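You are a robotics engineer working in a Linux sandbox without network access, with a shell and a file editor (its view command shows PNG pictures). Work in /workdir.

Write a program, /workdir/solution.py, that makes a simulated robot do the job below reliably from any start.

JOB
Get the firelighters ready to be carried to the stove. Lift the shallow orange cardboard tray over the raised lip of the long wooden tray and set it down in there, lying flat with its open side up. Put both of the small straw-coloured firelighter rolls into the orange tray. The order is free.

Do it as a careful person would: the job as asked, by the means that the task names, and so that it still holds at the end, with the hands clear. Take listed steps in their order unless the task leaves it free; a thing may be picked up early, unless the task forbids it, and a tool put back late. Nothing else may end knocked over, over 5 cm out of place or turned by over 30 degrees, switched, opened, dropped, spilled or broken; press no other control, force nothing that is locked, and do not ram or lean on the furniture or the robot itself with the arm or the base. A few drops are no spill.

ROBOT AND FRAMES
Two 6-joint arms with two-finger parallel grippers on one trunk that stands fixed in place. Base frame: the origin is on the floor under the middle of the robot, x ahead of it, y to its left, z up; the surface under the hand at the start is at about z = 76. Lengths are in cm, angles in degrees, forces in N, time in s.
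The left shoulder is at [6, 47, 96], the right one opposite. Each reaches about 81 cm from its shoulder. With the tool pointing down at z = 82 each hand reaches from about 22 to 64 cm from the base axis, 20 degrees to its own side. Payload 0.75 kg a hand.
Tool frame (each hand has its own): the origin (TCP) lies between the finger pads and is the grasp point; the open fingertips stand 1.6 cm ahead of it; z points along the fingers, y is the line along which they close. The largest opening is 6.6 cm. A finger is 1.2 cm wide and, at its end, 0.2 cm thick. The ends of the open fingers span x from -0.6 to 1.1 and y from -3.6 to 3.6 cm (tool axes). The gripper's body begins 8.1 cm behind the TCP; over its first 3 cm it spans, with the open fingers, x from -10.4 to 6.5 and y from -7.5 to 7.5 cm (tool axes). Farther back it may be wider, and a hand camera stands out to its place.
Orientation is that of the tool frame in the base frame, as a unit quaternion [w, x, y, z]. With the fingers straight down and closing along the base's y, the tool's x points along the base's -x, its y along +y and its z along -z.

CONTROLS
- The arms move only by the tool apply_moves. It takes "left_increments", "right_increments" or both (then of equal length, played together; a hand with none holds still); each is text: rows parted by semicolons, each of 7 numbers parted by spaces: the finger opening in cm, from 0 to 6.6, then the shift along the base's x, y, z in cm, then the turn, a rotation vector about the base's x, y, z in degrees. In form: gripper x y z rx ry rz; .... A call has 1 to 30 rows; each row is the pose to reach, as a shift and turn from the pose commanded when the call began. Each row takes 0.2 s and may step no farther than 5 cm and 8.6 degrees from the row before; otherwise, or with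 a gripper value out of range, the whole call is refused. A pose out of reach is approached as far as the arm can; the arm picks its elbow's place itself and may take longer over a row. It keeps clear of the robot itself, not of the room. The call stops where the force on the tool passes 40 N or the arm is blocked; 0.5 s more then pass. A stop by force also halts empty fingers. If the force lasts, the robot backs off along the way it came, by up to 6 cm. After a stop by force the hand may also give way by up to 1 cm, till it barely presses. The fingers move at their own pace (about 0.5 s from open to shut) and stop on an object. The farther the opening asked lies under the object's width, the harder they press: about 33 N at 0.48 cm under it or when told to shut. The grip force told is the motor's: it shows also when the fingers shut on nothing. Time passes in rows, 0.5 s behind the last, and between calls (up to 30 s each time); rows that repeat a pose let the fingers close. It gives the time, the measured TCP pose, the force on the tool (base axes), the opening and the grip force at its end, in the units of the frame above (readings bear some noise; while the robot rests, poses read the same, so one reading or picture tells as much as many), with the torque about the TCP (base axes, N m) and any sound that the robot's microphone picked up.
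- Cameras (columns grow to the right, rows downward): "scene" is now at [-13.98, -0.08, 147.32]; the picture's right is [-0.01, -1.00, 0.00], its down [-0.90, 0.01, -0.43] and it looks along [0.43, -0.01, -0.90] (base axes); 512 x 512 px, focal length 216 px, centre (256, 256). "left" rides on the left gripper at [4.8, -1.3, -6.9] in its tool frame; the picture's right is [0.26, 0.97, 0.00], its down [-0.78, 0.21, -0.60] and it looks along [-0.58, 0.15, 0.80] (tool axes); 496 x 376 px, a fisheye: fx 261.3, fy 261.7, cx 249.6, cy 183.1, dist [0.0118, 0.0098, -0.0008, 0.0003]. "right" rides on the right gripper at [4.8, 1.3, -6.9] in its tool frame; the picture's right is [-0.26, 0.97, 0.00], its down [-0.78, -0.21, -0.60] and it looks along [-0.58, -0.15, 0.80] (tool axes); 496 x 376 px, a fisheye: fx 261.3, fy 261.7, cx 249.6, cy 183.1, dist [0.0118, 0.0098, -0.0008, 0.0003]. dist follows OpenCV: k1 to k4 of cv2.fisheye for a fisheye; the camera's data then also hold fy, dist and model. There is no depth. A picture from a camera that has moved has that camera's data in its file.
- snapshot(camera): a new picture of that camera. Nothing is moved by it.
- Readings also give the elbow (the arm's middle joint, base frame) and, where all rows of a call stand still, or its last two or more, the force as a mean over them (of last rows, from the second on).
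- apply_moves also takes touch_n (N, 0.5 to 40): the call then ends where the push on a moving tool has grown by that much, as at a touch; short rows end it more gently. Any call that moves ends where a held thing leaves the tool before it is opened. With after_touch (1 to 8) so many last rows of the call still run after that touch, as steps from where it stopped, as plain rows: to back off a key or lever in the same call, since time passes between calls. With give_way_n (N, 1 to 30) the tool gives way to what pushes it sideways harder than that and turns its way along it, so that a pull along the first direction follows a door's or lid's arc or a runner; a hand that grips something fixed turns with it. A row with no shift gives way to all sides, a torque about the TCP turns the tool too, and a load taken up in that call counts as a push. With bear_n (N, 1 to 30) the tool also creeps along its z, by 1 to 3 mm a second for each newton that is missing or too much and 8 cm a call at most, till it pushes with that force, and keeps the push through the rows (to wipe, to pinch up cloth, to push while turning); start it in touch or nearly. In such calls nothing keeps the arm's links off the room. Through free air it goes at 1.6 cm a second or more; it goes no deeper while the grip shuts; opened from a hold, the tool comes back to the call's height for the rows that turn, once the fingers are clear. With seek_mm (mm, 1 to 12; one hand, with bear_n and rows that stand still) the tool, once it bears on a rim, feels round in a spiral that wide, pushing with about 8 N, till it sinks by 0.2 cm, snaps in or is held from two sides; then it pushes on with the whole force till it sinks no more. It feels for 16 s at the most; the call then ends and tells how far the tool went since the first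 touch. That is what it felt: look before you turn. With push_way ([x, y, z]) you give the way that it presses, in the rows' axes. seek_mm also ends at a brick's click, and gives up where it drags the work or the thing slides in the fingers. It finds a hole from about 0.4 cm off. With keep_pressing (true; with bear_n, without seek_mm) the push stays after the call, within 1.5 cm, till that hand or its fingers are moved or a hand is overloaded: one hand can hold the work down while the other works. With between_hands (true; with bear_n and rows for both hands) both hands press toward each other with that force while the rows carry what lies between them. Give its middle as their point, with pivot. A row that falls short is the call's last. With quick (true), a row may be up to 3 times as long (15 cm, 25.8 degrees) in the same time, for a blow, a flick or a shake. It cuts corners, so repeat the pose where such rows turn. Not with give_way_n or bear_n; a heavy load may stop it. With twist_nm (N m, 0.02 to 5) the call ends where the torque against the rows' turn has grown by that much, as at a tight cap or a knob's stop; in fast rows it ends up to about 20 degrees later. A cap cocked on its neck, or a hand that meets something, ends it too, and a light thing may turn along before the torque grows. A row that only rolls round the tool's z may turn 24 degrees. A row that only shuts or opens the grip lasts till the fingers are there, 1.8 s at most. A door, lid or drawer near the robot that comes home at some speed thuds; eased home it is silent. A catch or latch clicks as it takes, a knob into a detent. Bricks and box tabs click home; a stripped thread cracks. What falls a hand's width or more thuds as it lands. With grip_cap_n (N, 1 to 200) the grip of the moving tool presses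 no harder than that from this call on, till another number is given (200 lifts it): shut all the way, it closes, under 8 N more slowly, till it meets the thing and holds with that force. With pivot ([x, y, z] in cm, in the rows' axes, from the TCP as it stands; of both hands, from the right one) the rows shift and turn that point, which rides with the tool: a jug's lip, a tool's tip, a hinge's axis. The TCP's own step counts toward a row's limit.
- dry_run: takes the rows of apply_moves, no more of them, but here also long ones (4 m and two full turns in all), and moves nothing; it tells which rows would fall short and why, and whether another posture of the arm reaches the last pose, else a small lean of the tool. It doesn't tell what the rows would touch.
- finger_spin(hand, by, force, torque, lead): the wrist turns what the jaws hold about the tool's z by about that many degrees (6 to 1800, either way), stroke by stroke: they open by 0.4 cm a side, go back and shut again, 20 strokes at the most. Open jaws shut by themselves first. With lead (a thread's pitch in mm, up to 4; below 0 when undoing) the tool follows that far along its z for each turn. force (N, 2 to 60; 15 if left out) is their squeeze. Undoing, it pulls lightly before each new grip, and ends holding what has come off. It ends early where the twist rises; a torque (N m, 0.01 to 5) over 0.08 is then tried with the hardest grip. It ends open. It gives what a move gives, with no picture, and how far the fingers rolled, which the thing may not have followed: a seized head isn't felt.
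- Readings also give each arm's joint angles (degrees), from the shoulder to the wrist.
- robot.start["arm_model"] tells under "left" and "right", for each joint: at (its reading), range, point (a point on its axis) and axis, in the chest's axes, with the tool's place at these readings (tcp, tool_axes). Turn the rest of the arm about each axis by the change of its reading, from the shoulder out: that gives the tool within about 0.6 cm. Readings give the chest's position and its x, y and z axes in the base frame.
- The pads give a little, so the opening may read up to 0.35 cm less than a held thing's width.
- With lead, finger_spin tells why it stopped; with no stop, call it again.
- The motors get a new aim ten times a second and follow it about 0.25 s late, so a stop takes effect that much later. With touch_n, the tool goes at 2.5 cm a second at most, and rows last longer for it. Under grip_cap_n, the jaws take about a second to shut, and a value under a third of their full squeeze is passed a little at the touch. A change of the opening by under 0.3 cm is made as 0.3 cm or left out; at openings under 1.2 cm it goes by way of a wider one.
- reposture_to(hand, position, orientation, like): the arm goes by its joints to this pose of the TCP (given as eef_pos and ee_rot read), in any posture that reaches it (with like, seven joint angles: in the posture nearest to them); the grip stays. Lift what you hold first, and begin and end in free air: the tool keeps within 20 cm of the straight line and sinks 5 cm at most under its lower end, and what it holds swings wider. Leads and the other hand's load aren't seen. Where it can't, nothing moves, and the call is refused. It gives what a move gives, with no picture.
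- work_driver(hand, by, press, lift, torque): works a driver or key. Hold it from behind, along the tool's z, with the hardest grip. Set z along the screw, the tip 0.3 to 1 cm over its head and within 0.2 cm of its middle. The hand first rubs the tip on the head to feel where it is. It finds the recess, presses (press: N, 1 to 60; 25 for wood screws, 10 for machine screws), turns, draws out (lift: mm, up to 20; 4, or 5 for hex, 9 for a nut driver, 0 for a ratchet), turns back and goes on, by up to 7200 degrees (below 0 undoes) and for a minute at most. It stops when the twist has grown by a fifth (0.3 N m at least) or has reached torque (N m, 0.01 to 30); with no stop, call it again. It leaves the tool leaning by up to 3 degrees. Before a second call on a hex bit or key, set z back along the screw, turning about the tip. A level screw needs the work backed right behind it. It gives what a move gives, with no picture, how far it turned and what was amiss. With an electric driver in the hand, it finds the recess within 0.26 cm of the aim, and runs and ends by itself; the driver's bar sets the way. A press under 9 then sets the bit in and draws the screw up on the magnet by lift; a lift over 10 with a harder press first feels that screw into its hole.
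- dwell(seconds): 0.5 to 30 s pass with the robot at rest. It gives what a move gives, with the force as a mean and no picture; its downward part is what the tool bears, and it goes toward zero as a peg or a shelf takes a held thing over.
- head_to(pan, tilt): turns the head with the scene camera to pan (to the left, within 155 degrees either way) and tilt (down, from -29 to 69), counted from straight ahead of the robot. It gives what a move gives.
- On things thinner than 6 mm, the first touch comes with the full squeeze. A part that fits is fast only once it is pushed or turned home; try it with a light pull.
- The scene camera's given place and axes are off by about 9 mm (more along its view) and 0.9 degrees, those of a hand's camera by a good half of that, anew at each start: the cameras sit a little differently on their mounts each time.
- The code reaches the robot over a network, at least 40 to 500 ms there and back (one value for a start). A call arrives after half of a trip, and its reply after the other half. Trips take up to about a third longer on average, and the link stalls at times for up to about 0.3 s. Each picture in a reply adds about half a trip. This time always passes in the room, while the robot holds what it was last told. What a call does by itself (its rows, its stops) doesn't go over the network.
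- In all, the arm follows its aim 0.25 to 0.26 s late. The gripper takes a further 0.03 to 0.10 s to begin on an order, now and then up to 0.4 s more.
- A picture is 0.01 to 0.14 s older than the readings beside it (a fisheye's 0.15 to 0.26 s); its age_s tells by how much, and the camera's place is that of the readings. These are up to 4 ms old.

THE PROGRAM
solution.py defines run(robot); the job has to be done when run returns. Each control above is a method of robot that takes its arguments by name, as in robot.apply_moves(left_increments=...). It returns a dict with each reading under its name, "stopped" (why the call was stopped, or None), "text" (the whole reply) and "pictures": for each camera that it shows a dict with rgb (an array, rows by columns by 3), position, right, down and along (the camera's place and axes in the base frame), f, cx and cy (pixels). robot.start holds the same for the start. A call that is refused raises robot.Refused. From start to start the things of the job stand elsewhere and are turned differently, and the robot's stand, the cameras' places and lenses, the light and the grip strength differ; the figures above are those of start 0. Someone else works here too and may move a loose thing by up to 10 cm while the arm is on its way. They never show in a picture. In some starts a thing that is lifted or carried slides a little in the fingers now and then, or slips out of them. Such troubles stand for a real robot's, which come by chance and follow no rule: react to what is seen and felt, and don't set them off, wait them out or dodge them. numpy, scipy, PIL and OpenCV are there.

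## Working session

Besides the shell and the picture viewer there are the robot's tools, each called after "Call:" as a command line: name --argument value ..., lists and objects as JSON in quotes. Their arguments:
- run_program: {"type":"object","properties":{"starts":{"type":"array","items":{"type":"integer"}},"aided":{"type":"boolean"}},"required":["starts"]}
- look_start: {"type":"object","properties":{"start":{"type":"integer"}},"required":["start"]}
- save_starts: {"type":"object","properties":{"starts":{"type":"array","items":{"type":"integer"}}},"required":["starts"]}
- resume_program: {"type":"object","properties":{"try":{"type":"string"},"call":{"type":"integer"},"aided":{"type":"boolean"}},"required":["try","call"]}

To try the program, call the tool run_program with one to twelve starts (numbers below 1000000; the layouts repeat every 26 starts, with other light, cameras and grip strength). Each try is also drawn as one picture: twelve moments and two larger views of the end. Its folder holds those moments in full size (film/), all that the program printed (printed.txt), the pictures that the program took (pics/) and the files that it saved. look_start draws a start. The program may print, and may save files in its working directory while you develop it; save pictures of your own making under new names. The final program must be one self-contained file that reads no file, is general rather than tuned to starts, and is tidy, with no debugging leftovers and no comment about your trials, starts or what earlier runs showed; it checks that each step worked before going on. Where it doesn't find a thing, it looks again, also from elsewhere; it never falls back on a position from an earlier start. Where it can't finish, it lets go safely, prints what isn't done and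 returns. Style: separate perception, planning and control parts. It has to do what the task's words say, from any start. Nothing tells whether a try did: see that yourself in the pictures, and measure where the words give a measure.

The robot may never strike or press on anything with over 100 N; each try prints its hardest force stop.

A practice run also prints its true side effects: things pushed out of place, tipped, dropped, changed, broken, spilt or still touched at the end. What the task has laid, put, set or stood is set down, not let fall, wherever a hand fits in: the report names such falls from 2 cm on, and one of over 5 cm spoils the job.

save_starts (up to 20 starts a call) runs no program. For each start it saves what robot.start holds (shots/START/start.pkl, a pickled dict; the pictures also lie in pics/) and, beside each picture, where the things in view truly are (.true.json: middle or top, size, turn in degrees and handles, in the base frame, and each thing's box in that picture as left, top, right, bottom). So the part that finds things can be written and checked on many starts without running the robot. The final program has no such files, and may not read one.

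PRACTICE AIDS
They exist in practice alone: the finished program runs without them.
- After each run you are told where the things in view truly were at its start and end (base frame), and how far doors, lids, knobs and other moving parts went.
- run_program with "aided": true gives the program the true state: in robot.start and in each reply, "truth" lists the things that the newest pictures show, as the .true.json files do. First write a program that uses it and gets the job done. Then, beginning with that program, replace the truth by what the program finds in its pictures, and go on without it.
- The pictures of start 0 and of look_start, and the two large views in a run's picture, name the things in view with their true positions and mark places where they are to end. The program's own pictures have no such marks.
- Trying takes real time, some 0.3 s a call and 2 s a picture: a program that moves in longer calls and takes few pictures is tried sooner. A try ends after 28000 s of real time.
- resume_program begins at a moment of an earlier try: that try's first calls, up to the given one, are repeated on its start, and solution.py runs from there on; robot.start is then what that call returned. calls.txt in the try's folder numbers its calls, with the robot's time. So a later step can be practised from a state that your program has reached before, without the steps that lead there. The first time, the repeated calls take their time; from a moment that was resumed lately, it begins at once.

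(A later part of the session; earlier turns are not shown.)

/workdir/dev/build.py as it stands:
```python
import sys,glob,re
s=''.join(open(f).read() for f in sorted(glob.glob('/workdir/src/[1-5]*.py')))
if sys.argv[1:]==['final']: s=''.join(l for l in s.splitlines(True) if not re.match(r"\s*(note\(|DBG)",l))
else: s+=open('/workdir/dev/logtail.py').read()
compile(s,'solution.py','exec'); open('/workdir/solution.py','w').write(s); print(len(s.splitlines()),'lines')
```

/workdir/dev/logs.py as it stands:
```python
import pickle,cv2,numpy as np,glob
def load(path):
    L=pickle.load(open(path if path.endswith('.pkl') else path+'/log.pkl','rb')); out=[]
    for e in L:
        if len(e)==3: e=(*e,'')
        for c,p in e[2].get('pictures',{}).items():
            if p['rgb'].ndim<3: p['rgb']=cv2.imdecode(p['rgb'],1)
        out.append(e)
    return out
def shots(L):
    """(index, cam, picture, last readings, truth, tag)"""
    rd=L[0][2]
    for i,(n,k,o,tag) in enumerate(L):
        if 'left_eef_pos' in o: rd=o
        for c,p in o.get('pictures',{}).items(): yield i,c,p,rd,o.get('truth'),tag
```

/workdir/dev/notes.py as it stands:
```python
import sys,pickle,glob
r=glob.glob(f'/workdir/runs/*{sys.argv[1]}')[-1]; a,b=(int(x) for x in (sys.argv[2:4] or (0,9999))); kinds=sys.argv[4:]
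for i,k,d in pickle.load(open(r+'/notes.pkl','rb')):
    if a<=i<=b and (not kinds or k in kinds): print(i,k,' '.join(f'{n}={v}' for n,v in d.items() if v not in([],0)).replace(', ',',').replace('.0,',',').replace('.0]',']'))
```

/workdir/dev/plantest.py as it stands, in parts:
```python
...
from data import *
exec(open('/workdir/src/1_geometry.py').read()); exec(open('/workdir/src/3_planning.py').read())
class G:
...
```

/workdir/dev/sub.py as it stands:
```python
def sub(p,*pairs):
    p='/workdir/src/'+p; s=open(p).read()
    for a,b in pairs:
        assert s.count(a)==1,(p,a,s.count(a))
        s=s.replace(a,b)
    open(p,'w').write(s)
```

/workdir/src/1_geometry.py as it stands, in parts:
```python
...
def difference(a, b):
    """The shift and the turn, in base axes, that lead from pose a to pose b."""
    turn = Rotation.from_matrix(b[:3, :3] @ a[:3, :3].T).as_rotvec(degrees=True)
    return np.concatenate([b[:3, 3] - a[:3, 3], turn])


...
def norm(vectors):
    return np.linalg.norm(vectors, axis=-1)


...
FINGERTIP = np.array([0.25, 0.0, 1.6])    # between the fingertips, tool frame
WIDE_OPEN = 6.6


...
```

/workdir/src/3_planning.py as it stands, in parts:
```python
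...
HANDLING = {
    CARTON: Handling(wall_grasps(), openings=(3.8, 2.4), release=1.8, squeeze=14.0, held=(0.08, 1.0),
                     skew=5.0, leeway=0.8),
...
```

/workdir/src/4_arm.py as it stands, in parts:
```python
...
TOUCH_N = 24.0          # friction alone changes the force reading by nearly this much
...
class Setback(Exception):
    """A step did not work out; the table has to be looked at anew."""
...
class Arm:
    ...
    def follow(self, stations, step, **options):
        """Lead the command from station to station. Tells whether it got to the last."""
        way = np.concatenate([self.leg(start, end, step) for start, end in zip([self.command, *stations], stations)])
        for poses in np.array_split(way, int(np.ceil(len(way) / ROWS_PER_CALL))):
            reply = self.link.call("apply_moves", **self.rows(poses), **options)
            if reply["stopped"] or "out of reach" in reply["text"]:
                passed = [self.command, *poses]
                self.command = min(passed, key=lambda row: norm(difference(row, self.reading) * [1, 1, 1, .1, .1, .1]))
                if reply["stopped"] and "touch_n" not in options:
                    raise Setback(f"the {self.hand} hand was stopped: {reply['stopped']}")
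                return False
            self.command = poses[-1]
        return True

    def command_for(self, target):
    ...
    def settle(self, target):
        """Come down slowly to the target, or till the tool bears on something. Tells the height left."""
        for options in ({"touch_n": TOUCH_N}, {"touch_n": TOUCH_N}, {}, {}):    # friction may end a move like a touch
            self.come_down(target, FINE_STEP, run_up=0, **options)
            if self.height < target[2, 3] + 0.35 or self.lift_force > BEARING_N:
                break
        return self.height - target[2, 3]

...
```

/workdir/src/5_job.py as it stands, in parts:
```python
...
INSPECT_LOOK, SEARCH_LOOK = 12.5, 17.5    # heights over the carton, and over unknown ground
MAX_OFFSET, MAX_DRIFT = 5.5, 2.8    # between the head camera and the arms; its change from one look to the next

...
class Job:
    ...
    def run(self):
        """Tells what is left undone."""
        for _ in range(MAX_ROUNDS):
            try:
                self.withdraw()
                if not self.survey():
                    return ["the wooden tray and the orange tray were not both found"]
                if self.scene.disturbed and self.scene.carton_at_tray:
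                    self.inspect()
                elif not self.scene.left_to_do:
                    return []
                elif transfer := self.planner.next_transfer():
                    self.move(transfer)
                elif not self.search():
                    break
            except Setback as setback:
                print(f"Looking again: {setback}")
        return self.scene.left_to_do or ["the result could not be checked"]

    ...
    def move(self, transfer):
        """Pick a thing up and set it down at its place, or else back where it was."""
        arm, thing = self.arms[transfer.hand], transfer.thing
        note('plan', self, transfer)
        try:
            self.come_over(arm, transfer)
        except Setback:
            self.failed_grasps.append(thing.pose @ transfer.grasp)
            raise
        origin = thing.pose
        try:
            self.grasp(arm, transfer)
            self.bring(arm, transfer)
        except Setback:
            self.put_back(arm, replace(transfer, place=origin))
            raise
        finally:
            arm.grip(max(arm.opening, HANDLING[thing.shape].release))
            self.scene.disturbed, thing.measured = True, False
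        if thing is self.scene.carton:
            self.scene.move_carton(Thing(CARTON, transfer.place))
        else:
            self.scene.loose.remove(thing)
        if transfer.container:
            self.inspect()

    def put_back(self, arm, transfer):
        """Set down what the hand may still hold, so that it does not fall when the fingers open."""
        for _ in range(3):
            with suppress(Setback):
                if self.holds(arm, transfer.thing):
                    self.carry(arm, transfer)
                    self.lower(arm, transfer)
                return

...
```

```bash
cd /workdir && cat dev/sub.py && PYTHONPATH=dev python - <<'E'
from sub import sub
sub('4_arm.py',
('''            if reply["stopped"] or "out of reach" in reply["text"]:
                passed = [self.command, *poses]
                self.command = min(passed, key=lambda row: norm(difference(row, self.reading) * [1, 1, 1, .1, .1, .1]))
                if reply["stopped"] and "touch_n" not in options:
                    raise Setback(f"the {self.hand} hand was stopped: {reply['stopped']}")
                return False
            self.command = poses[-1]
        return True
''','''            stop = reply["stopped"] or ""
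            if not stop and "out of reach" not in reply["text"]:
                self.command = poses[-1]
                continue
            rests = [self.reading] if "now the measured" in stop else [self.command, *poses]
            self.command = min(rests, key=lambda rest: norm(difference(rest, self.reading) / [1, 1, 1, 10, 10, 10]))
            if "held thing" in stop and self.gap > SHUT:    # it has only shifted in the fingers
                return self.follow(stations, step, **options)
            if stop and "touch_n" not in options:
                raise Setback(f"the {self.hand} hand was {stop}")
            return False
        return True
'''),
('''        for options in ({"touch_n": TOUCH_N}, {"touch_n": TOUCH_N}, {}, {}):    # friction may end a move like a touch
''','''        for options in 2 * [{"touch_n": TOUCH_N}] + 3 * [{}]:    # friction may end a move like a touch
'''))
sub('1_geometry.py',('WIDE_OPEN = 6.6\n','SHUT, WIDE_OPEN = 0.08, 6.6\n'))
sub('3_planning.py',('held=(0.08, 1.0)','held=(SHUT, 1.0)'))
sub('5_job.py',
('''            except Setback as setback:
                print(f"Looking again: {setback}")''','''            except MISHAPS as mishap:
                print(f"Looking again: {mishap}")'''),
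('''        except Setback:
            self.put_back''','''        except MISHAPS:
            self.put_back'''),
('with suppress(Setback):','with suppress(*MISHAPS):'),
('''MAX_OFFSET, MAX_DRIFT''','''MISHAPS = (Setback, ValueError, IndexError)    # the last two come from pictures that fit nothing
MAX_OFFSET, MAX_DRIFT'''))
E
python dev/build.py
```

```text
def sub(p,*pairs):
    p='/workdir/src/'+p; s=open(p).read()
    for a,b in pairs:
        assert s.count(a)==1,(p,a,s.count(a))
        s=s.replace(a,b)
    open(p,'w').write(s)
1753 lines
```

Call:
run_program --starts '[2,13,16,17,18,20,21,22]' --aided true

```text
start 2: the program ran to its end; ended at 179 s after 110 calls; force stops 0; side effects: none; picture: runs/011_start2/film.png
truly, at the start (base frame, cm): firelighter carton middle [40.0, -15.2, 77.0], turned -84.0 degrees; kindling tray middle [49.2, 12.3, 78.5], turned 91.0 degrees; firelighter middle [29.7, 2.9, 77.3], turned -152.0 degrees; firelighter middle [36.6, 15.2, 77.3], turned -89.0 degrees; photo slide middle [55.0, -18.5, 76.1], turned -90.0 degrees; photo slide middle [55.0, -25.0, 76.1], turned -89.0 degrees; money jar lid middle [64.9, -37.0, 89.8], turned to -0.0 degrees (shut 0.0, open 110.0); photo slide middle [62.0, -18.5, 76.1], turned -92.0 degrees; photo slide middle [62.0, -25.0, 76.1], turned -87.0 degrees; money jar zero button middle [68.0, -37.0, 90.9], slid to -0.0 (shut 0.0, open 0.2)
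truly, at the end (base frame, cm): firelighter carton middle [47.3, 13.7, 77.8], turned -92.0 degrees; kindling tray middle [49.2, 12.3, 78.5], turned 91.0 degrees; firelighter middle [47.3, 16.5, 78.5], turned -2.0 degrees; firelighter middle [47.2, 11.1, 78.5], turned -91.0 degrees; tin of metal polish middle [36.0, -64.0, 77.1], turned -90.0 degrees; battery tester button middle [57.0, 33.0, 78.4], slid to -0.0 (shut 0.0, open 0.2); coin middle [54.0, -46.0, 76.1], turned -30.0 degrees; lantern crank middle [38.0, 71.0, 79.4], turned to 0.0 degrees (shut 0.0, open 360.0); coin middle [54.5, -49.6, 76.1], turned -30.0 degrees; coin middle [53.5, -53.2, 76.1], turned -30.0 degrees; money jar lid middle [64.9, -37.0, 89.8], turned to -0.0 degrees (shut 0.0, open 110.0); photo slide middle [55.0, -25.0, 76.1], turned -89.0 degrees; battery tester middle [59.0, 35.0, 77.3], turned -90.0 degrees; coin middle [58.0, -46.0, 76.1], turned -30.0 degrees
truly, parts that move: money jar lid turns from 0 (shut) to 110 (open) degrees: -0 at the start, -0 to -0 on the way, -0 at the end; money jar zero button slides from 0 (shut) to 2 (open) mm: -0 at the start, -0 to -0 on the way, -0 at the end; battery tester button slides from 0 (shut) to 2 (open) mm: -0 at the start, -0 to -0 on the way, -0 at the end; lantern crank turns from 0 (shut) to 360 (open) degrees: 0 at the start, 0 to 0 on the way, 0 at the end; slide viewer switch turns from 0 (shut) to 24 (open) degrees: -0 at the start, -0 to -0 on the way, -0 at the end
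Done: the orange tray lies in the wooden tray with both rolls in it.

start 13: the program ran to its end; ended at 159 s after 82 calls; force stops 0; side effects: none; picture: runs/011_start13/film.png
truly, at the start (base frame, cm): firelighter carton middle [44.0, -18.0, 77.0], turned -27.0 degrees; kindling tray middle [48.0, 14.0, 78.5], turned 90.0 degrees; firelighter middle [28.0, -9.9, 77.3], turned 136.0 degrees; firelighter middle [33.2, 18.6, 77.3], turned 85.0 degrees; photo slide middle [55.0, -18.5, 76.1], turned -90.0 degrees; photo slide middle [55.0, -25.0, 76.1], turned -89.0 degrees; photo slide middle [62.0, -18.5, 76.1], turned -92.0 degrees; photo slide middle [62.0, -25.0, 76.1], turned -87.0 degrees; money jar lid middle [64.9, -37.0, 89.8], turned to -0.0 degrees (shut 0.0, open 110.0); money jar zero button middle [68.0, -37.0, 90.9], slid to -0.0 (shut 0.0, open 0.2); counting money jar middle [65.5, -37.0, 83.0], turned -90.0 degrees; slide viewer middle [69.3, -5.0, 80.2], turned 90.0 degrees; slide viewer switch middle [71.9, -2.5, 84.9], turned to -0.0 degrees (shut 0.0, open 24.0); coin middle [54.0, -46.0, 76.1], turned -30.0 degrees; battery tester button middle [57.0, 33.0, 78.4], slid to -0.0 (shut 0.0, open 0.2); coin middle [54.5, -49.6, 76.1], turned -30.0 degrees
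truly, at the end (base frame, cm): firelighter carton middle [48.0, 14.8, 77.8], turned -89.0 degrees; kindling tray middle [48.0, 14.0, 78.5], turned 90.0 degrees; firelighter middle [48.0, 12.2, 78.5], turned -180.0 degrees; firelighter middle [47.3, 17.9, 78.5], turned -180.0 degrees; tin of metal polish middle [36.0, -64.0, 77.1], turned -90.0 degrees; coin middle [54.0, -46.0, 76.1], turned -30.0 degrees; coin middle [54.5, -49.6, 76.1], turned -30.0 degrees; money jar lid middle [64.9, -37.0, 89.8], turned to -0.0 degrees (shut 0.0, open 110.0); coin middle [53.5, -53.2, 76.1], turned -30.0 degrees; photo slide middle [55.0, -25.0, 76.1], turned -89.0 degrees; lantern crank middle [38.0, 71.0, 79.4], turned to 0.0 degrees (shut 0.0, open 360.0); battery tester middle [59.0, 35.0, 77.3], turned -90.0 degrees; coin middle [58.0, -46.0, 76.1], turned -30.0 degrees
truly, parts that move: money jar lid turns from 0 (shut) to 110 (open) degrees: -0 at the start, -0 to -0 on the way, -0 at the end; money jar zero button slides from 0 (shut) to 2 (open) mm: -0 at the start, -0 to -0 on the way, -0 at the end; slide viewer switch turns from 0 (shut) to 24 (open) degrees: -0 at the start, -0 to -0 on the way, -0 at the end; battery tester button slides from 0 (shut) to 2 (open) mm: -0 at the start, -0 to -0 on the way, -0 at the end; lantern crank turns from 0 (shut) to 360 (open) degrees: 0 at the start, 0 to 0 on the way, 0 at the end; lighter trigger slides from 0 (shut) to 4 (open) mm: -0 at the start, -0 to -0 on the way, -0 at the end
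Done: the orange tray lies in the wooden tray with both rolls in it.

start 16: the program ran to its end; ended at 147 s after 82 calls; force stops 0; side effects: none; picture: runs/011_start16/film.png
truly, at the start (base frame, cm): firelighter carton middle [39.4, -14.9, 77.0], turned -62.0 degrees; kindling tray middle [42.6, 15.0, 78.5], turned 92.0 degrees; firelighter middle [31.8, -3.8, 77.3], turned -3.0 degrees; firelighter middle [23.8, 12.0, 77.3], turned -75.0 degrees; photo slide middle [50.0, -13.5, 76.1], turned -90.0 degrees; photo slide middle [50.0, -20.0, 76.1], turned -89.0 degrees; money jar lid middle [59.9, -32.0, 89.8], turned to -0.0 degrees (shut 0.0, open 110.0); money jar zero button middle [63.0, -32.0, 90.9], slid to -0.0 (shut 0.0, open 0.2); photo slide middle [57.0, -13.5, 76.1], turned -92.0 degrees; photo slide middle [57.0, -20.0, 76.1], turned -87.0 degrees; counting money jar middle [60.5, -32.0, 83.0], turned -90.0 degrees; coin middle [49.0, -41.0, 76.1], turned -30.0 degrees
truly, at the end (base frame, cm): firelighter carton middle [41.6, 10.3, 77.8], turned -91.0 degrees; kindling tray middle [41.8, 11.7, 78.5], turned 90.0 degrees; firelighter middle [42.6, 12.8, 78.5], turned -3.0 degrees; firelighter middle [41.6, 6.2, 78.4], turned -3.0 degrees; tin of metal polish middle [31.0, -59.0, 77.1], turned -90.0 degrees; battery tester button middle [52.0, 38.0, 78.4], slid to -0.0 (shut 0.0, open 0.2); coin middle [49.0, -41.0, 76.1], turned -30.0 degrees; coin middle [49.5, -44.6, 76.1], turned -30.0 degrees; coin middle [48.5, -48.2, 76.1], turned -30.0 degrees; battery tester middle [54.0, 40.0, 77.3], turned -90.0 degrees; money jar lid middle [59.9, -32.0, 89.8], turned to -0.0 degrees (shut 0.0, open 110.0);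 coin middle [53.0, -41.0, 76.1], turned -30.0 degrees; coin middle [53.8, -44.6, 76.1], turned -30.0 degrees; coin middle [52.9, -48.2, 76.1], turned -30.0 degrees; money jar zero button middle [63.0, -32.0, 90.9], slid to -0.0 (shut 0.0, open 0.2); photo slide middle [50.0, -20.0, 76.1], turned -89.0 degrees
truly, parts that move: money jar lid turns from 0 (shut) to 110 (open) degrees: -0 at the start, -0 to -0 on the way, -0 at the end; money jar zero button slides from 0 (shut) to 2 (open) mm: -0 at the start, -0 to -0 on the way, -0 at the end; battery tester button slides from 0 (shut) to 2 (open) mm: -0 at the start, -0 to -0 on the way, -0 at the end; slide viewer switch turns from 0 (shut) to 24 (open) degrees: -0 at the start, -0 to -0 on the way, -0 at the end; music box lid turns from 0 (shut) to 95 (open) degrees: -0 at the start, -0 to -0 on the way, -0 at the end
Looking again: the orange tray is not where it was expected
Done: the orange tray lies in the wooden tray with both rolls in it.

start 17: the program ran to its end; ended at 208 s after 112 calls; force stops 0; side effects: none; picture: runs/011_start17/film.png
truly, at the start (base frame, cm): firelighter carton middle [46.2, -12.3, 77.0], turned 91.0 degrees; kindling tray middle [48.0, 14.0, 78.5], turned 90.0 degrees; firelighter middle [27.8, -8.4, 77.3], turned -144.0 degrees; firelighter middle [30.2, 1.8, 77.3], turned 128.0 degrees; photo slide middle [55.0, -25.0, 76.1], turned -89.0 degrees; photo slide middle [55.0, -18.5, 76.1], turned -90.0 degrees; money jar lid middle [64.9, -37.0, 89.8], turned to -0.0 degrees (shut 0.0, open 110.0); money jar zero button middle [68.0, -37.0, 90.9], slid to -0.0 (shut 0.0, open 0.2); photo slide middle [62.0, -25.0, 76.1], turned -87.0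 degrees; photo slide middle [62.0, -18.5, 76.1], turned -92.0 degrees; counting money jar middle [65.5, -37.0, 83.0], turned -90.0 degrees; coin middle [54.0, -46.0, 76.1], turned -30.0 degrees; coin middle [58.1, -46.0, 76.1], turned -30.0 degrees; coin middle [54.6, -49.6, 76.1], turned -30.0 degrees; slide viewer middle [69.3, -5.0, 80.2], turned 90.0 degrees; slide viewer switch middle [71.9, -2.5, 84.9], turned to -0.0 degrees (shut 0.0, open 24.0)
truly, at the end (base frame, cm): firelighter carton middle [46.9, 14.4, 77.8], turned 88.0 degrees; kindling tray middle [48.0, 14.0, 78.5], turned 90.0 degrees; firelighter middle [47.1, 17.5, 78.5], turned -3.0 degrees; firelighter middle [46.4, 11.1, 78.5], turned 177.0 degrees; tin of metal polish middle [36.0, -64.0, 77.1], turned -90.0 degrees; coin middle [54.0, -46.0, 76.1], turned -30.0 degrees; coin middle [54.6, -49.6, 76.1], turned -30.0 degrees; lantern crank middle [38.0, 71.1, 79.4], turned to 0.0 degrees (shut 0.0, open 360.0); coin middle [53.6, -53.2, 76.1], turned -30.0 degrees; money jar lid middle [64.9, -37.0, 89.8], turned to -0.0 degrees (shut 0.0, open 110.0); photo slide middle [55.0, -25.0, 76.1], turned -89.0 degrees; battery tester middle [59.0, 35.0, 77.3], turned -90.0 degrees; coin middle [58.1, -46.0, 76.1], turned -30.0 degrees
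truly, parts that move: money jar lid turns from 0 (shut) to 110 (open) degrees: -0 at the start, -0 to -0 on the way, -0 at the end; money jar zero button slides from 0 (shut) to 2 (open) mm: -0 at the start, -0 to -0 on the way, -0 at the end; slide viewer switch turns from 0 (shut) to 24 (open) degrees: -0 at the start, -0 to -0 on the way, -0 at the end; lantern crank turns from 0 (shut) to 360 (open) degrees: 0 at the start, 0 to 0 on the way, 0 at the end; lighter trigger slides from 0 (shut) to 4 (open) mm: -0 at the start, -0 to -0 on the way, -0 at the end; battery tester button slides from 0 (shut) to 2 (open) mm: -0 at the start, -0 to -0 on the way, -0 at the end
Done: the orange tray lies in the wooden tray with both rolls in it.

start 18: the program ran to its end; ended at 116 s after 70 calls; force stops 0; side effects: none; picture: runs/011_start18/film.png
truly, at the start (base frame, cm): firelighter carton middle [45.2, -7.2, 77.0], turned -104.0 degrees; kindling tray middle [50.8, 20.9, 78.5], turned -99.0 degrees; firelighter middle [29.9, -1.3, 77.3], turned -82.0 degrees; firelighter middle [34.1, 15.7, 77.3], turned -70.0 degrees; battery tester button middle [57.0, 43.0, 78.4], slid to -0.0 (shut 0.0, open 0.2); battery tester middle [59.0, 45.0, 77.3], turned -90.0 degrees; rechargeable battery middle [66.0, 37.0, 76.7], turned 180.0 degrees; photo slide middle [55.0, -8.5, 76.1], turned -90.0 degrees; photo slide middle [55.0, -15.0, 76.1], turned -89.0 degrees; rechargeable battery middle [70.0, 37.0, 76.7], turned 180.0 degrees; money jar lid middle [64.9, -27.0, 89.8], turned to -0.0 degrees (shut 0.0, open 110.0); slide viewer switch middle [71.9, 7.5, 84.9], turned to -0.0 degrees (shut 0.0, open 24.0); photo slide middle [62.0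, -8.5, 76.1], turned -92.0 degrees; photo slide middle [62.0, -15.0, 76.1], turned -87.0 degrees; money jar zero button middle [68.0, -27.0, 90.9], slid to -0.0 (shut 0.0, open 0.2); slide viewer middle [69.3, 5.0, 80.2], turned 90.0 degrees
truly, at the end (base frame, cm): firelighter carton middle [50.2, 21.0, 77.8], turned -101.0 degrees; kindling tray middle [50.8, 20.9, 78.5], turned -99.0 degrees; firelighter middle [50.0, 18.1, 78.5], turned -13.0 degrees; firelighter middle [51.1, 23.4, 78.5], turned -12.0 degrees; tin of metal polish middle [36.0, -54.0, 77.1], turned -90.0 degrees; coin middle [53.5, -43.2, 76.1], turned -30.0 degrees; coin middle [54.0, -36.0, 76.1], turned -30.0 degrees; felt polishing block middle [37.0, -67.0, 78.9], turned -90.0 degrees; coin middle [54.5, -39.6, 76.1], turned -30.0 degrees; battery tester button middle [57.0, 43.0, 78.4], slid to -0.0 (shut 0.0, open 0.2); coin middle [58.0, -36.0, 76.1], turned -30.0 degrees; coin middle [57.9, -43.2, 76.1], turned -30.0 degrees; battery tester middle [59.0, 45.0, 77.3], turned -90.0 degrees; music box lid middle [57.9, -58.0, 83.5], turned to -0.0 degrees (shut 0.0, open 95.0); coin middle [58.8, -39.6, 76.1], turned -30.0 degrees; money jar lid middle [64.9, -27.0, 89.8], turned to -0.0 degrees (shut 0.0, open 110.0)
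truly, parts that move: battery tester button slides from 0 (shut) to 2 (open) mm: -0 at the start, -0 to -0 on the way, -0 at the end; money jar lid turns from 0 (shut) to 110 (open) degrees: -0 at the start, -0 to -0 on the way, -0 at the end; slide viewer switch turns from 0 (shut) to 24 (open) degrees: -0 at the start, -0 to -0 on the way, -0 at the end; money jar zero button slides from 0 (shut) to 2 (open) mm: -0 at the start, -0 to -0 on the way, -0 at the end; music box lid turns from 0 (shut) to 95 (open) degrees: -0 at the start, -0 to -0 on the way, -0 at the end; lighter trigger slides from 0 (shut) to 4 (open) mm: -0 at the start, -0 to -0 on the way, -0 at the end
Done: the orange tray lies in the wooden tray with both rolls in it.

start 20: the program ran to its end; ended at 211 s after 107 calls; force stops 0; side effects: none; picture: runs/011_start20/film.png
truly, at the start (base frame, cm): firelighter carton middle [46.2, -15.5, 77.0], turned 84.0 degrees; kindling tray middle [45.6, 15.5, 78.5], turned 13.0 degrees; firelighter middle [33.7, -13.0, 77.3], turned 15.0 degrees; firelighter middle [28.4, -1.6, 77.3], turned -126.0 degrees; photo slide middle [55.0, -25.0, 76.1], turned -89.0 degrees; photo slide middle [55.0, -18.5, 76.1], turned -90.0 degrees; money jar lid middle [64.9, -37.0, 89.8], turned to -0.0 degrees (shut 0.0, open 110.0); money jar zero button middle [68.0, -37.0, 90.9], slid to -0.0 (shut 0.0, open 0.2); photo slide middle [62.0, -25.0, 76.1], turned -87.0 degrees; photo slide middle [62.0, -18.5, 76.1], turned -92.0 degrees; counting money jar middle [65.5, -37.0, 83.0], turned -90.0 degrees; coin middle [54.0, -46.0, 76.1], turned -30.0 degrees; coin middle [58.0, -46.0, 76.1], turned -30.0 degrees; coin middle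 [54.5, -49.6, 76.1], turned -30.0 degrees; coin middle [62.1, -46.0, 76.1], turned -30.0 degrees; battery tester button middle [57.0, 33.0, 78.4], slid to -0.0 (shut 0.0, open 0.2)
truly, at the end (base frame, cm): firelighter carton middle [43.8, 16.0, 77.8], turned -168.0 degrees; kindling tray middle [45.6, 15.5, 78.5], turned 13.0 degrees; firelighter middle [46.5, 16.3, 78.5], turned 102.0 degrees; firelighter middle [40.8, 14.7, 78.5], turned -79.0 degrees; tin of metal polish middle [36.0, -64.0, 77.1], turned -90.0 degrees; coin middle [54.0, -46.0, 76.1], turned -30.0 degrees; battery tester button middle [57.0, 33.0, 78.4], slid to -0.0 (shut 0.0, open 0.2); coin middle [54.5, -49.6, 76.1], turned -30.0 degrees; coin middle [53.5, -53.2, 76.1], turned -30.0 degrees; money jar lid middle [64.9, -37.0, 89.8], turned to -0.0 degrees (shut 0.0, open 110.0); photo slide middle [55.0, -25.0, 76.1], turned -89.0 degrees; lantern crank middle [38.0, 71.0, 79.4], turned to 0.0 degrees (shut 0.0, open 360.0); battery tester middle [59.0, 35.0, 77.3], turned -90.0 degrees; coin middle [58.0, -46.0, 76.1], turned -30.0 degrees
truly, parts that move: money jar lid turns from 0 (shut) to 110 (open) degrees: -0 at the start, -0 to -0 on the way, -0 at the end; money jar zero button slides from 0 (shut) to 2 (open) mm: -0 at the start, -0 to -0 on the way, -0 at the end; battery tester button slides from 0 (shut) to 2 (open) mm: -0 at the start, -0 to -0 on the way, -0 at the end; lantern crank turns from 0 (shut) to 360 (open) degrees: 0 at the start, 0 to 0 on the way, 0 at the end; slide viewer switch turns from 0 (shut) to 24 (open) degrees: -0 at the start, -0 to -0 on the way, -0 at the end; lighter trigger slides from 0 (shut) to 4 (open) mm: -0 at the start, -0 to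 -0 on the way, -0 at the end
Done: the orange tray lies in the wooden tray with both rolls in it.

start 21: the program ran to its end; ended at 160 s after 90 calls; force stops 0; side effects: none; picture: runs/011_start21/film.png
truly, at the start (base frame, cm): firelighter carton middle [38.8, -10.9, 77.0], turned -1.0 degrees; kindling tray middle [43.0, 14.0, 78.5], turned 90.0 degrees; firelighter middle [25.5, 3.8, 77.3], turned 13.0 degrees; firelighter middle [30.6, 14.1, 77.3], turned -97.0 degrees; photo slide middle [50.0, -18.5, 76.1], turned -90.0 degrees; photo slide middle [50.0, -25.0, 76.1], turned -89.0 degrees; photo slide middle [57.0, -18.5, 76.1], turned -92.0 degrees; photo slide middle [57.0, -25.0, 76.1], turned -87.0 degrees; money jar lid middle [59.9, -37.0, 89.8], turned to -0.0 degrees (shut 0.0, open 110.0); money jar zero button middle [63.0, -37.0, 90.9], slid to -0.0 (shut 0.0, open 0.2); slide viewer middle [64.3, -5.0, 80.2], turned 90.0 degrees; counting money jar middle [60.5, -37.0, 83.0], turned -90.0 degrees; slide viewer switch middle [66.9, -2.5, 84.9], turned to -0.0 degrees (shut 0.0, open 24.0); coin middle [49.0, -46.0, 76.1], turned -30.0 degrees; battery tester button middle [52.0, 33.0, 78.4], slid to -0.0 (shut 0.0, open 0.2); coin middle [53.0, -46.0, 76.1], turned -30.0 degrees
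truly, at the end (base frame, cm): firelighter carton middle [43.9, 13.7, 77.8], turned 92.0 degrees; kindling tray middle [43.0, 14.0, 78.5], turned 90.0 degrees; firelighter middle [43.9, 16.9, 78.5], turned 1.0 degrees; firelighter middle [43.9, 11.2, 78.5], turned -179.0 degrees; tin of metal polish middle [31.0, -64.0, 77.1], turned -90.0 degrees; coin middle [49.0, -46.0, 76.1], turned -30.0 degrees; battery tester button middle [52.0, 33.0, 78.4], slid to -0.0 (shut 0.0, open 0.2); money jar lid middle [59.9, -37.0, 89.8], turned to -0.0 degrees (shut 0.0, open 110.0); coin middle [49.5, -49.6, 76.1], turned -30.0 degrees; coin middle [48.5, -53.2, 76.1], turned -30.0 degrees; photo slide middle [50.0, -25.0, 76.1], turned -89.0 degrees; battery tester middle [54.0, 35.0, 77.3], turned -90.0 degrees; coin middle [53.0, -46.0, 76.1], turned -30.0 degrees; money jar zero button middle [63.0, -37.0, 90.9], slid to -0.0 (shut 0.0, open 0.2); coin middle [53.8, -49.6, 76.1], turned -30.0 degrees; lantern crank middle [33.0, 71.0, 79.4], turned to 0.0 degrees (shut 0.0, open 360.0)
truly, parts that move: money jar lid turns from 0 (shut) to 110 (open) degrees: -0 at the start, -0 to -0 on the way, -0 at the end; money jar zero button slides from 0 (shut) to 2 (open) mm: -0 at the start, -0 to -0 on the way, -0 at the end; slide viewer switch turns from 0 (shut) to 24 (open) degrees: -0 at the start, -0 to -0 on the way, -0 at the end; battery tester button slides from 0 (shut) to 2 (open) mm: -0 at the start, -0 to -0 on the way, -0 at the end; lantern crank turns from 0 (shut) to 360 (open) degrees: 0 at the start, 0 to 0 on the way, 0 at the end; nutcracker lever turns from 0 (shut) to 61 (open) degrees: -0 at the start, -0 to -0 on the way, -0 at the end
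Done: the orange tray lies in the wooden tray with both rolls in it.

start 22: the program ran to its end; ended at 117 s after 66 calls; force stops 0; side effects: none; picture: runs/011_start22/film.png
truly, at the start (base frame, cm): firelighter carton middle [37.2, -11.4, 77.0], turned -166.0 degrees; kindling tray middle [48.5, 17.4, 78.5], turned 94.0 degrees; firelighter middle [35.4, -1.8, 77.3], turned 13.0 degrees; firelighter middle [25.8, 9.4, 77.3], turned 176.0 degrees; battery tester button middle [52.0, 38.0, 78.4], slid to -0.0 (shut 0.0, open 0.2); photo slide middle [50.0, -13.5, 76.1], turned -90.0 degrees; photo slide middle [50.0, -20.0, 76.1], turned -89.0 degrees; battery tester middle [54.0, 40.0, 77.3], turned -90.0 degrees; rechargeable battery middle [61.0, 32.0, 76.7], turned 180.0 degrees; photo slide middle [57.0, -13.5, 76.1], turned -92.0 degrees; money jar lid middle [59.9, -32.0, 89.8], turned to -0.0 degrees (shut 0.0, open 110.0); photo slide middle [57.0, -20.0, 76.1], turned -87.0 degrees; rechargeable battery middle [65.0, 32.0, 76.7], turned 180.0 degrees; money jar zero button middle [63.0, -32.0, 90.9], slid to -0.0 (shut 0.0, open 0.2); slide viewer middle [64.3, 0.0, 80.2], turned 90.0 degrees; counting money jar middle [60.5, -32.0, 83.0], turned -90.0 degrees
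truly, at the end (base frame, cm): firelighter carton middle [47.4, 20.1, 77.8], turned -82.0 degrees; kindling tray middle [48.5, 17.4, 78.5], turned 94.0 degrees; firelighter middle [47.8, 17.2, 78.5], turned 8.0 degrees; firelighter middle [47.0, 23.2, 78.5], turned 8.0 degrees; tin of metal polish middle [31.0, -59.0, 77.1], turned -90.0 degrees; coin middle [49.0, -41.0, 76.1], turned -30.0 degrees; coin middle [49.5, -44.6, 76.1], turned -30.0 degrees; coin middle [48.5, -48.2, 76.1], turned -30.0 degrees; money jar lid middle [59.9, -32.0, 89.8], turned to -0.0 degrees (shut 0.0, open 110.0); battery tester middle [54.0, 40.0, 77.3], turned -90.0 degrees; coin middle [53.0, -41.0, 76.1], turned -30.0 degrees; coin middle [53.8, -44.6, 76.1], turned -30.0 degrees; coin middle [52.9, -48.2, 76.1], turned -30.0 degrees; money jar zero button middle [63.0, -32.0, 90.9], slid to -0.0 (shut 0.0, open 0.2); photo slide middle [50.0, -20.0, 76.1], turned -89.0 degrees; counting money jar middle [60.5, -32.0, 83.0], turned -90.0 degrees
truly, parts that move: battery tester button slides from 0 (shut) to 2 (open) mm: -0 at the start, -0 to -0 on the way, -0 at the end; money jar lid turns from 0 (shut) to 110 (open) degrees: -0 at the start, -0 to -0 on the way, -0 at the end; money jar zero button slides from 0 (shut) to 2 (open) mm: -0 at the start, -0 to -0 on the way, -0 at the end; music box lid turns from 0 (shut) to 95 (open) degrees: -0 at the start, -0 to -0 on the way, -0 at the end; slide viewer switch turns from 0 (shut) to 24 (open) degrees: -0 at the start, -0 to -0 on the way, -0 at the end; lighter trigger slides from 0 (shut) to 4 (open) mm: -0 at the start, -0 to -0 on the way, -0 at the end
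Done: the orange tray lies in the wooden tray with both rolls in it.
```

```bash
cd /workdir && python dev/events.py runs/011_*; python dev/notes.py 011_start16 | cut -c1-230
```

```text
== runs/011_start13
   62 moved ighter (array([47.7, 17.1, 81.6]), -179.0, 3) -> (array([47.6, 17.7, 78.5]), -180.0, 0) hands [48.  15.  90.3] [ 23.9 -37.9 103.7]
   73 inhand ighter was None now [ 0.1 -0.6  0.7 -0.1  0.8] gap 2.33 z 86.3 at [49.3 12.3 85.7]
   80 moved ighter (array([48.3, 12.1, 82.2]), -179.0, 9) -> (array([48. , 12.2, 78.5]), -180.0, 0) hands [48.6 15.6 89.6] [ 23.9 -37.9 103.7]
== runs/011_start16
   36 moved carton (array([42.7, 11.6, 77.8]), -89.0, 0) -> (array([41.9,  8.4, 77.8]), -91.0, 0) hands [42.7 13.5 90.4] [ 23.8 -38.7 103.8]
   36 moved g tray (array([42.6, 15. , 78.5]), 92.0, 0) -> (array([41.7, 11.1, 78.5]), 91.0, 0) hands [42.7 13.5 90.4] [ 23.8 -38.7 103.8]
   60 moved ighter (array([42.7, 11.1, 82. ]), -4.0, 1) -> (array([42.8, 11.9, 78.5]), -3.0, 0) hands [41.4  9.4 89.8] [ 23.6 -38.8 103.8]
   71 inhand ighter was None now [ 1.7  0.4  2.1  0.4 10.1] gap 2.46 z 87.9 at [40.2  5.7 86.2]
   79 moved carton (array([41.7,  9.4, 77.8]), -92.0, 0) -> (array([41.6, 10.3, 77.8]), -91.0, 0) hands [41.6  9.3 87. ] [ 23.6 -38.8 103.8]
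   79 moved ighter (array([42.8, 11.9, 78.5]), -3.0, 0) -> (array([42.6, 12.8, 78.5]), -3.0, 0) hands [41.6  9.3 87. ] [ 23.6 -38.8 103.8]
   79 moved ighter (array([41.7,  5.2, 80.9]), -2.0, 101) -> (array([41.6,  6.2, 78.4]), -3.0, 90) hands [41.6  9.3 87. ] [ 23.6 -38.8 103.8]
== runs/011_start17
   88 moved ighter (array([47.2, 10.6, 81.9]), 177.0, 7) -> (array([46.8, 11.2, 78.5]), 176.0, 0) hands [47.6 14.  88.9] [ 23.8 -37.9 103.4]
   100 inhand ighter was None now [ 1.  -0.2  0.5 -0.2  1.1] gap 2.32 z 86.2 at [44.8 17.2 85.7]
   109 moved ighter (array([47.6, 17. , 81.9]), -3.0, 12) -> (array([47.1, 17.5, 78.5]), -3.0, 0) hands [46.8 15.  87.9] [ 23.8 -38.  103.5]
== runs/011_start18
   17 inhand carton was [-1.1 -6.7  2.  -0.   0.6] now [-0.8 -6.8  2.  -0.1  0.8] gap 0.22 z 87.2 at [50.7 20.5 85.1]
   23 inhand carton was [-0.7 -6.9  2.  -0.1  0.7] now [-0.9 -7.   1.3 -0.2  0. ] gap 0.29 z 79.1 at [51.7 21.1 77.8]
   45 moved ighter (array([51.8, 23.3, 81.5]), -11.0, 7) -> (array([51.4, 23.7, 78.5]), -11.0, 0) hands [50.8 20.9 88.5] [ 23.9 -38.  103.5]
   67 moved ighter (array([50. , 18.4, 81.6]), -11.0, 7) -> (array([50. , 18.1, 78.5]), -13.0, 0) hands [49.8 20.7 87.6] [ 23.9 -38.  103.6]
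== runs/011_start2
   40 inhand carton was [-1.1 -6.6  1.9 -0.2  0.6] now [-0.9 -6.6  2.2 -0.1  0.9] gap 0.23 z 87.0 at [48.9 11.7 84.6]
   46 inhand carton was [-0.8 -6.7  2.2 -0.2  0.9] now [-0.9 -6.8  1.3 -0.2  0. ] gap 0.3 z 79.2 at [49.6 11.7 77.8]
   69 moved ighter (array([49.5, 14.3, 81.6]), -4.0, 3) -> (array([49.1, 14.9, 78.5]), -3.0, 0) hands [47.7 13.2 87.9] [ 23.9 -38.  103.4]
   81 inhand ighter was None now [ 1.1  0.2  0.7 -0.2  0.8] gap 2.32 z 87.3 at [48.1  9.7 86.5]
   88 moved ighter (array([48.8,  8.8, 81.7]), -94.0, 9) -> (array([48.4,  9. , 78.5]), -93.0, 0) hands [46.7 12.5 87.9] [ 23.9 -38.  103.4]
   102 inhand ighter was [ 0.4  0.1  0.7 -0.2  0.7] now [ 0.4  0.1  0.7 -0.2  0.9] gap 2.32 z 82.7 at [47.9 10.5 82. ]
   107 moved carton (array([48.2, 13.1, 77.8]), -94.0, 0) -> (array([47.3, 13.7, 77.8]), -92.0, 0) hands [45.9 14.  88.2] [ 23.9 -38.  103.4]
   107 moved ighter (array([48.2, 15.9, 78.5]), -4.0, 0) -> (array([47.3, 16.5, 78.5]), -2.0, 0) hands [45.9 14.  88.2] [ 23.9 -38.  103.4]
   107 moved ighter (array([47.9, 10.5, 82. ]), -94.0, 9) -> (array([47.2, 11.1, 78.5]), -91.0, 0) hands [45.9 14.  88.2] [ 23.9 -38.  103.4]
== runs/011_start20
   57 inhand ighter was None now [ 1.  -0.   1.  -0.   1.2] gap 2.31 z 86.0 at [41.9 15.  85. ]
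   64 moved ighter (array([42.4, 13.7, 81.4]), -78.0, 14) -> (array([41.9, 14.3, 78.5]), -78.0, 0) hands [44.9 15.4 90. ] [ 24.  -38.  103.4]
   84 moved ighter (array([33.1, -2.8, 80.4]), 111.0, 2) -> (array([32.6, -2.8, 77.3]), 110.0, 0) hands [ 23.9  38.1 103.6] [ 24.2 -37.7 103.4]
   104 moved carton (array([44.9, 15.6, 77.8]), -168.0, 0) -> (array([43.8, 16. , 77.8]), -168.0, 0) hands [44.5 16.  88.3] [ 24.  -38.  103.3]
   104 moved ighter (array([47.7, 15.8, 81.9]), 102.0, 2) -> (array([46.5, 16.3, 78.5]), 102.0, 0) hands [44.5 16.  88.3] [ 24.  -38.  103.3]
   104 moved ighter (array([41.9, 14.3, 78.5]), -78.0, 0) -> (array([40.8, 14.7, 78.5]), -79.0, 0) hands [44.5 16.  88.3] [ 24.  -38.  103.3]
== runs/011_start21
   64 moved ighter (array([43.7, 16.5, 81.8]), 2.0, 7) -> (array([43.9, 16.9, 78.5]), 1.0, 0) hands [43.8 14.4 88. ] [ 24.  -37.9 103.6]
   79 inhand ighter was None now [0.5 0.2 0.8 0.1 0.9] gap 2.33 z 87.5 at [44.4 10.3 86.7]
   86 moved ighter (array([43.8, 11.2, 81.8]), -178.0, 9) -> (array([43.9, 11.2, 78.5]), -179.0, 0) hands [44.1 14.2 89.8] [ 24.  -37.9 103.6]
== runs/011_start22
   15 inhand carton was [-0.9  6.4  1.9  0.5  0.2] now [0.1 6.2 1.8 0.5 0.3] gap 0.22 z 87.0 at [48.  17.2 85.4]
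   25 moved carton (array([48.8, 17.4, 77.8]), -81.0, 0) -> (array([48.1, 18.7, 77.8]), -82.0, 0) hands [49.4 17.9 89.6] [ 24.  -37.9 103.5]
   36 inhand ighter was None now [ 0.5 -0.3  0.4  0.6  0.9] gap 2.32 z 85.6 at [48.9 16.6 85.2]
   38 inhand ighter was [ 0.5 -0.3  0.4  0.6  0.9] now [ 0.4 -0.4  0.5  0.5  1.1] gap 2.32 z 82.6 at [48.7 15.9 82.2]
   43 moved carton (array([48.1, 18.7, 77.8]), -82.0, 0) -> (array([47.4, 19.6, 77.8]), -82.0, 0) hands [48.2 19.4 88.6] [ 24.  -38.  103.5]
   43 moved ighter (array([48.7, 15.9, 82.2]), 8.0, 11) -> (array([47.8, 16.8, 78.5]), 8.0, 0) hands [48.2 19.4 88.6] [ 24.  -38.  103.5]
   64 moved ighter (array([47. , 22.6, 81.9]), 8.0, 5) -> (array([47. , 23.2, 78.5]), 8.0, 0) hands [46.9 20.5 89.8] [ 23.9 -38.  103.6]
4 survey offset=[0,0] tray=([40.8,13.5,78.5],-88,0) carton=([37.8,-16.4,77],118,0) loose=[([22,10.8,77.2],120,0),([30.8,-5.2,77.2],0,0)] tsc=[0.89,0.89] cc=[1.5,50.8] spots=[(0.951,[22,11]),(0.703,[31,-5]),(0.301,[62,29]),(0.102,[
4 plan offset=[0,0] hand=right thing=orange tray at=([37.8,-16.4,77],118,0) to=([40.9,11,77.8],92,0) into=wooden tray cost=3.6 opening=3.8 lean=21
6 carton offset=[0,0] seen=([39.5,-14.3,76.9],120,2) was=([37.8,-16.4,77],118,0) fit=[1.2,1,2]
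8 carton offset=[1.7,2.1] seen=([37.4,-16.3,77],121,1) was=([37.8,-16.4,77],120,0) fit=[0.6,1,1]
8 aim offset=[1.3,2.1] v=[-0.3,0.1,0.1,-0.1,-0,0.3]
9 settled offset=[1.3,2.1]
12 load offset=[1.3,2.1] load=([37.2,-16.7,84.8],121,1) grasp=[-6.9,1.3,1.6] fit=[1.4,1,1]
14 load offset=[1.3,2.1] load=([40.6,10,85.7],93,1) grasp=[-6.9,1.1,1.5] fit=[1,1,1]
15 carried offset=[1.3,2.1] seen=([39.9,10.2,85.8],91,3) load=([40.6,10,85.7],93,1) fit=[20.2,15]
15 over offset=[2,2] v=[0.9,1,-8,0,-0,-0.6]
17 load offset=[2,2] load=([39.9,10.1,85.3],93,1) grasp=[-6.9,1.1,1.5] fit=[0.5,1,1]
18 carried offset=[2,2] seen=([39.8,10.1,85.3],91,4) load=([39.9,10.1,85.3],93,1) fit=[19.9,16.3]
18 over offset=[2.1,2] v=[0.9,1,-7.6,0,-0,-1]
20 load offset=[2.1,2] load=([39.8,10.1,85.2],93,1) grasp=[-6.9,1.2,1.6] fit=[1.4,1,1]
21 carried offset=[2.1,2] seen=([39.7,10.2,85.2],91,4) load=([39.8,10.1,85.2],93,1) fit=[17.8,15.5]
21 over offset=[2.1,2] v=[1,1,-7.4,-0,-0,-1.5]
23 load offset=[2.1,2] load=([39.8,10.2,85.6],92,1) grasp=[-6.9,1.2,1.5] fit=[0.5,1,1]
24 carried offset=[2.1,2] seen=([39.8,10.2,85.6],91,3) load=([39.8,10.2,85.6],92,1) fit=[17.6,14.6]
24 over offset=[2.1,1.9] v=[0.9,0.9,-7.9,0,-0,-1]
26 load offset=[2.1,1.9] load=([39.8,10.3,85.6],92,1) grasp=[-6.9,1.2,1.5] fit=[0.8,1,1]
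27 carried offset=[2.1,1.9] seen=([39.8,10.2,85.6],92,4) load=([39.8,10.3,85.6],92,1) fit=[16.8,13.8]
27 over offset=[2.1,2] v=[0.9,1,-7.9,0,-0,-0.9]
30 lowered offset=[2.1,2] v=0.3
31 load offset=[2.1,2] load=([40.4,10.6,78.2],93,3) grasp=[-6.9,1.2,1.3] fit=[1.7,1,3]
36 carton offset=[2.1,2] seen=([38.7,5.3,78.6],89,4) was=([40.9,11.2,77.8],92,0) fit=[4,1,4]
38 survey offset=[2.1,2] tray=([40,9.8,78.5],-90,0) carton=([40.7,7,77.8],89,0) loose=[([30.4,-6,77.2],165,0),([22,10.8,77.2],120,0)] tsc=[0.78,0.61] cc=[7.8,18.2] spots=[(0.988,[30,-6]),(0.946,[22,11]),(0.283,[62,29]),(0.134,[49,
40 carton offset=[2.1,2] seen=([38.7,5.3,78.3],89,3) was=([40.7,7,77.8],89,0) fit=[1.7,1,3]
40 inspect offset=[0.1,0.2] tray=([40,9.8,78.5],-90,0) carton=([40.7,7,77.8],89,0) loose=[([30.4,-6,77.2],165,0),([22,10.8,77.2],120,0)]
42 survey offset=[0.1,0.2] tray=([40,9.8,78.5],-90,0) carton=([40.7,7,77.8],89,0) loose=[([30.4,-6,77.2],165,0),([22,10.8,77.2],105,0)] tsc=[0.78,0.49] cc=[10.1,20.4] spots=[(1,[30,-6]),(0.941,[22,11]),(0.279,[62,29]),(0.117,[49,3
42 plan offset=[0.1,0.2] hand=left thing=firelighter roll at=([30.4,-6,77.2],165,0) to=([40.8,9.9,78.4],179,0) into=orange tray cost=3.2 opening=5.6 lean=21
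44 roll offset=[0.1,0.2] seen=([30.1,-4.6,77.2],165,0) was=([30.4,-6,77.2],165,0) f=[([30.1,-4.6],[1,0.15,6.74,2.03,1,1,1])]
46 roll offset=[-0.2,1.7] seen=([31.4,-5.8,77.2],163,0) was=([30.4,-6,77.2],165,0) f=[([31.4,-5.8],[1,0.15,6.48,2.33,1,1,1])]
46 aim offset=[0.8,1.8] v=[1.2,0.2,-0,0.1,-0.2,-1.9]
48 roll offset=[0.8,1.8] seen=([30.8,-6.1,77.2],162,0) was=([30.4,-6,77.2],163,0) f=[([30.8,-6.1],[0.99,0.17,5.79,2.21,1,1,1])]
48 aim offset=[1.2,1.8] v=[0.5,0,0,-0,0.1,-0.2]
49 settled offset=[1.2,1.8]
53 load offset=[1.2,1.8] load=([39.1,10,85],179,2) grasp=[-0.3,0,0.8] rise=0.18
53 carton offset=[1.2,1.8] seen=([40,7.2,77.7],89,4) was=([40.7,7,77.8],89,0) fit=[0.9,1,4]
53 over offset=[0.4,2] v=[0.9,0.2,-6.6,-1.9,-1.2,0.6]
55 load offset=[0.4,2] load=([40.8,9.8,81.8],179,0) grasp=[-0.3,0,0.8] rise=0.18
55 carton offset=[0.4,2] seen=([41.1,7.2,77.8],90,3) was=([40.7,7,77.8],89,0) fit=[0.8,1,3]
55 over offset=[0.8,2.2] v=[0.3,0.4,-3.5,0.1,0.1,0.8]
56 lowered offset=[0.8,2.2] v=0.1
60 carton offset=[0.8,2.2] seen=([39.7,6.2,78],88,5) was=([40.7,7,77.8],90,0) fit=[1.8,1,5]
60 inspect offset=[-0.2,1.4] tray=([40,9.8,78.5],-90,0) carton=([40.7,7,77.8],88,0) packed=[([42.2,9.5,78.4],174,0)] loose=[([22,10.8,77.2],105,0)] f=[([42.2,9.5],[1,0.27,6.57,2.17,1,1,1])]
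62 survey offset=[-0.2,1.4] tray=([40.1,10.3,78.5],-90,0) carton=([40.3,8.1,77.8],90,0) packed=[([41.8,10.6,78.4],175,0)] loose=[([22,10.8,77.2],105,0)] tsc=[0.83,0.65] cc=[8.1,45.2] spots=[(0.957,[22,11]),(0.269,[62,29]),(0.131,[
62 plan offset=[-0.2,1.4] hand=left thing=firelighter roll at=([22,10.8,77.2],105,0) to=([40.3,4.7,78.4],180,0) into=orange tray cost=8.9 opening=4.2 lean=23
64 roll offset=[-0.2,1.4] seen=([22.6,9,77.2],103,0) was=([22,10.8,77.2],105,0) f=[([22.6,9],[0.85,0.15,7.17,2.16,1,0.85,1])]
66 roll offset=[0.5,-0.4] seen=([22.3,11.7,77.2],103,0) was=([22,10.8,77.2],103,0) f=[([22.3,11.7],[1,0.17,7.05,2.07,1,1,1])]
66 aim offset=[0.8,0.4] v=[0.3,0.8,0.1,0.1,-0.3,-0.6]
67 settled offset=[0.8,0.4] v=0.1
71 load offset=[0.8,0.4] load=([38.7,4.9,86.6],179,1) grasp=[-2.8,-0.5,1.3] rise=0.18
71 carton offset=[0.8,0.4] seen=([40.5,7.7,78.3],88,1) was=([40.3,8.1,77.8],90,0) fit=[0.5,1,1]
71 over offset=[1,0.1] v=[1.7,-0.6,-8.3,-0.6,0.7,-1]
73 load offset=[1,0.1] load=([40.2,4.7,81.4],178,1) grasp=[-2.7,-0.5,1.3] rise=0.28
73 carton offset=[1,0.1] seen=([40.6,8.6,78.2],88,1) was=([40.3,8.1,77.8],88,0) fit=[0.8,1,1]
73 over offset=[1.2,0.5] v=[0.2,0.5,-3,0,1,-0.3]
75 lowered offset=[1.2,0.5] v=0.5
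79 carton offset=[1.2,0.5] seen=([39.4,9,77.9],89,5) was=([40.3,8.1,77.8],88,0) fit=[1.7,1,5]
79 inspect offset=[0.2,1.4] tray=([40.1,10.3,78.5],-90,0) carton=([40.3,8.1,77.8],89,0) packed=[([41.6,10.6,78.4],173,0),([40.6,4.1,78.4],177,0)] f=[([40.6,4.1],[1,0.28,7.18,2.26,1,1,1]),([41.6,10.6],[1,0.28,6.57,2.26,1,1,1])]
82 survey offset=[0.2,1.4] tray=([40.1,10.3,78.5],-90,0) carton=([39.8,9,77.8],89,0) packed=[([41,11.5,78.4],174,0),([40.1,5,78.4],178,0)] tsc=[0.85,0.68] cc=[7.8,18] spots=[(0.303,[62,29]),(0.129,[59,-26]),(0.116,[49,-26]),(0.11,
```

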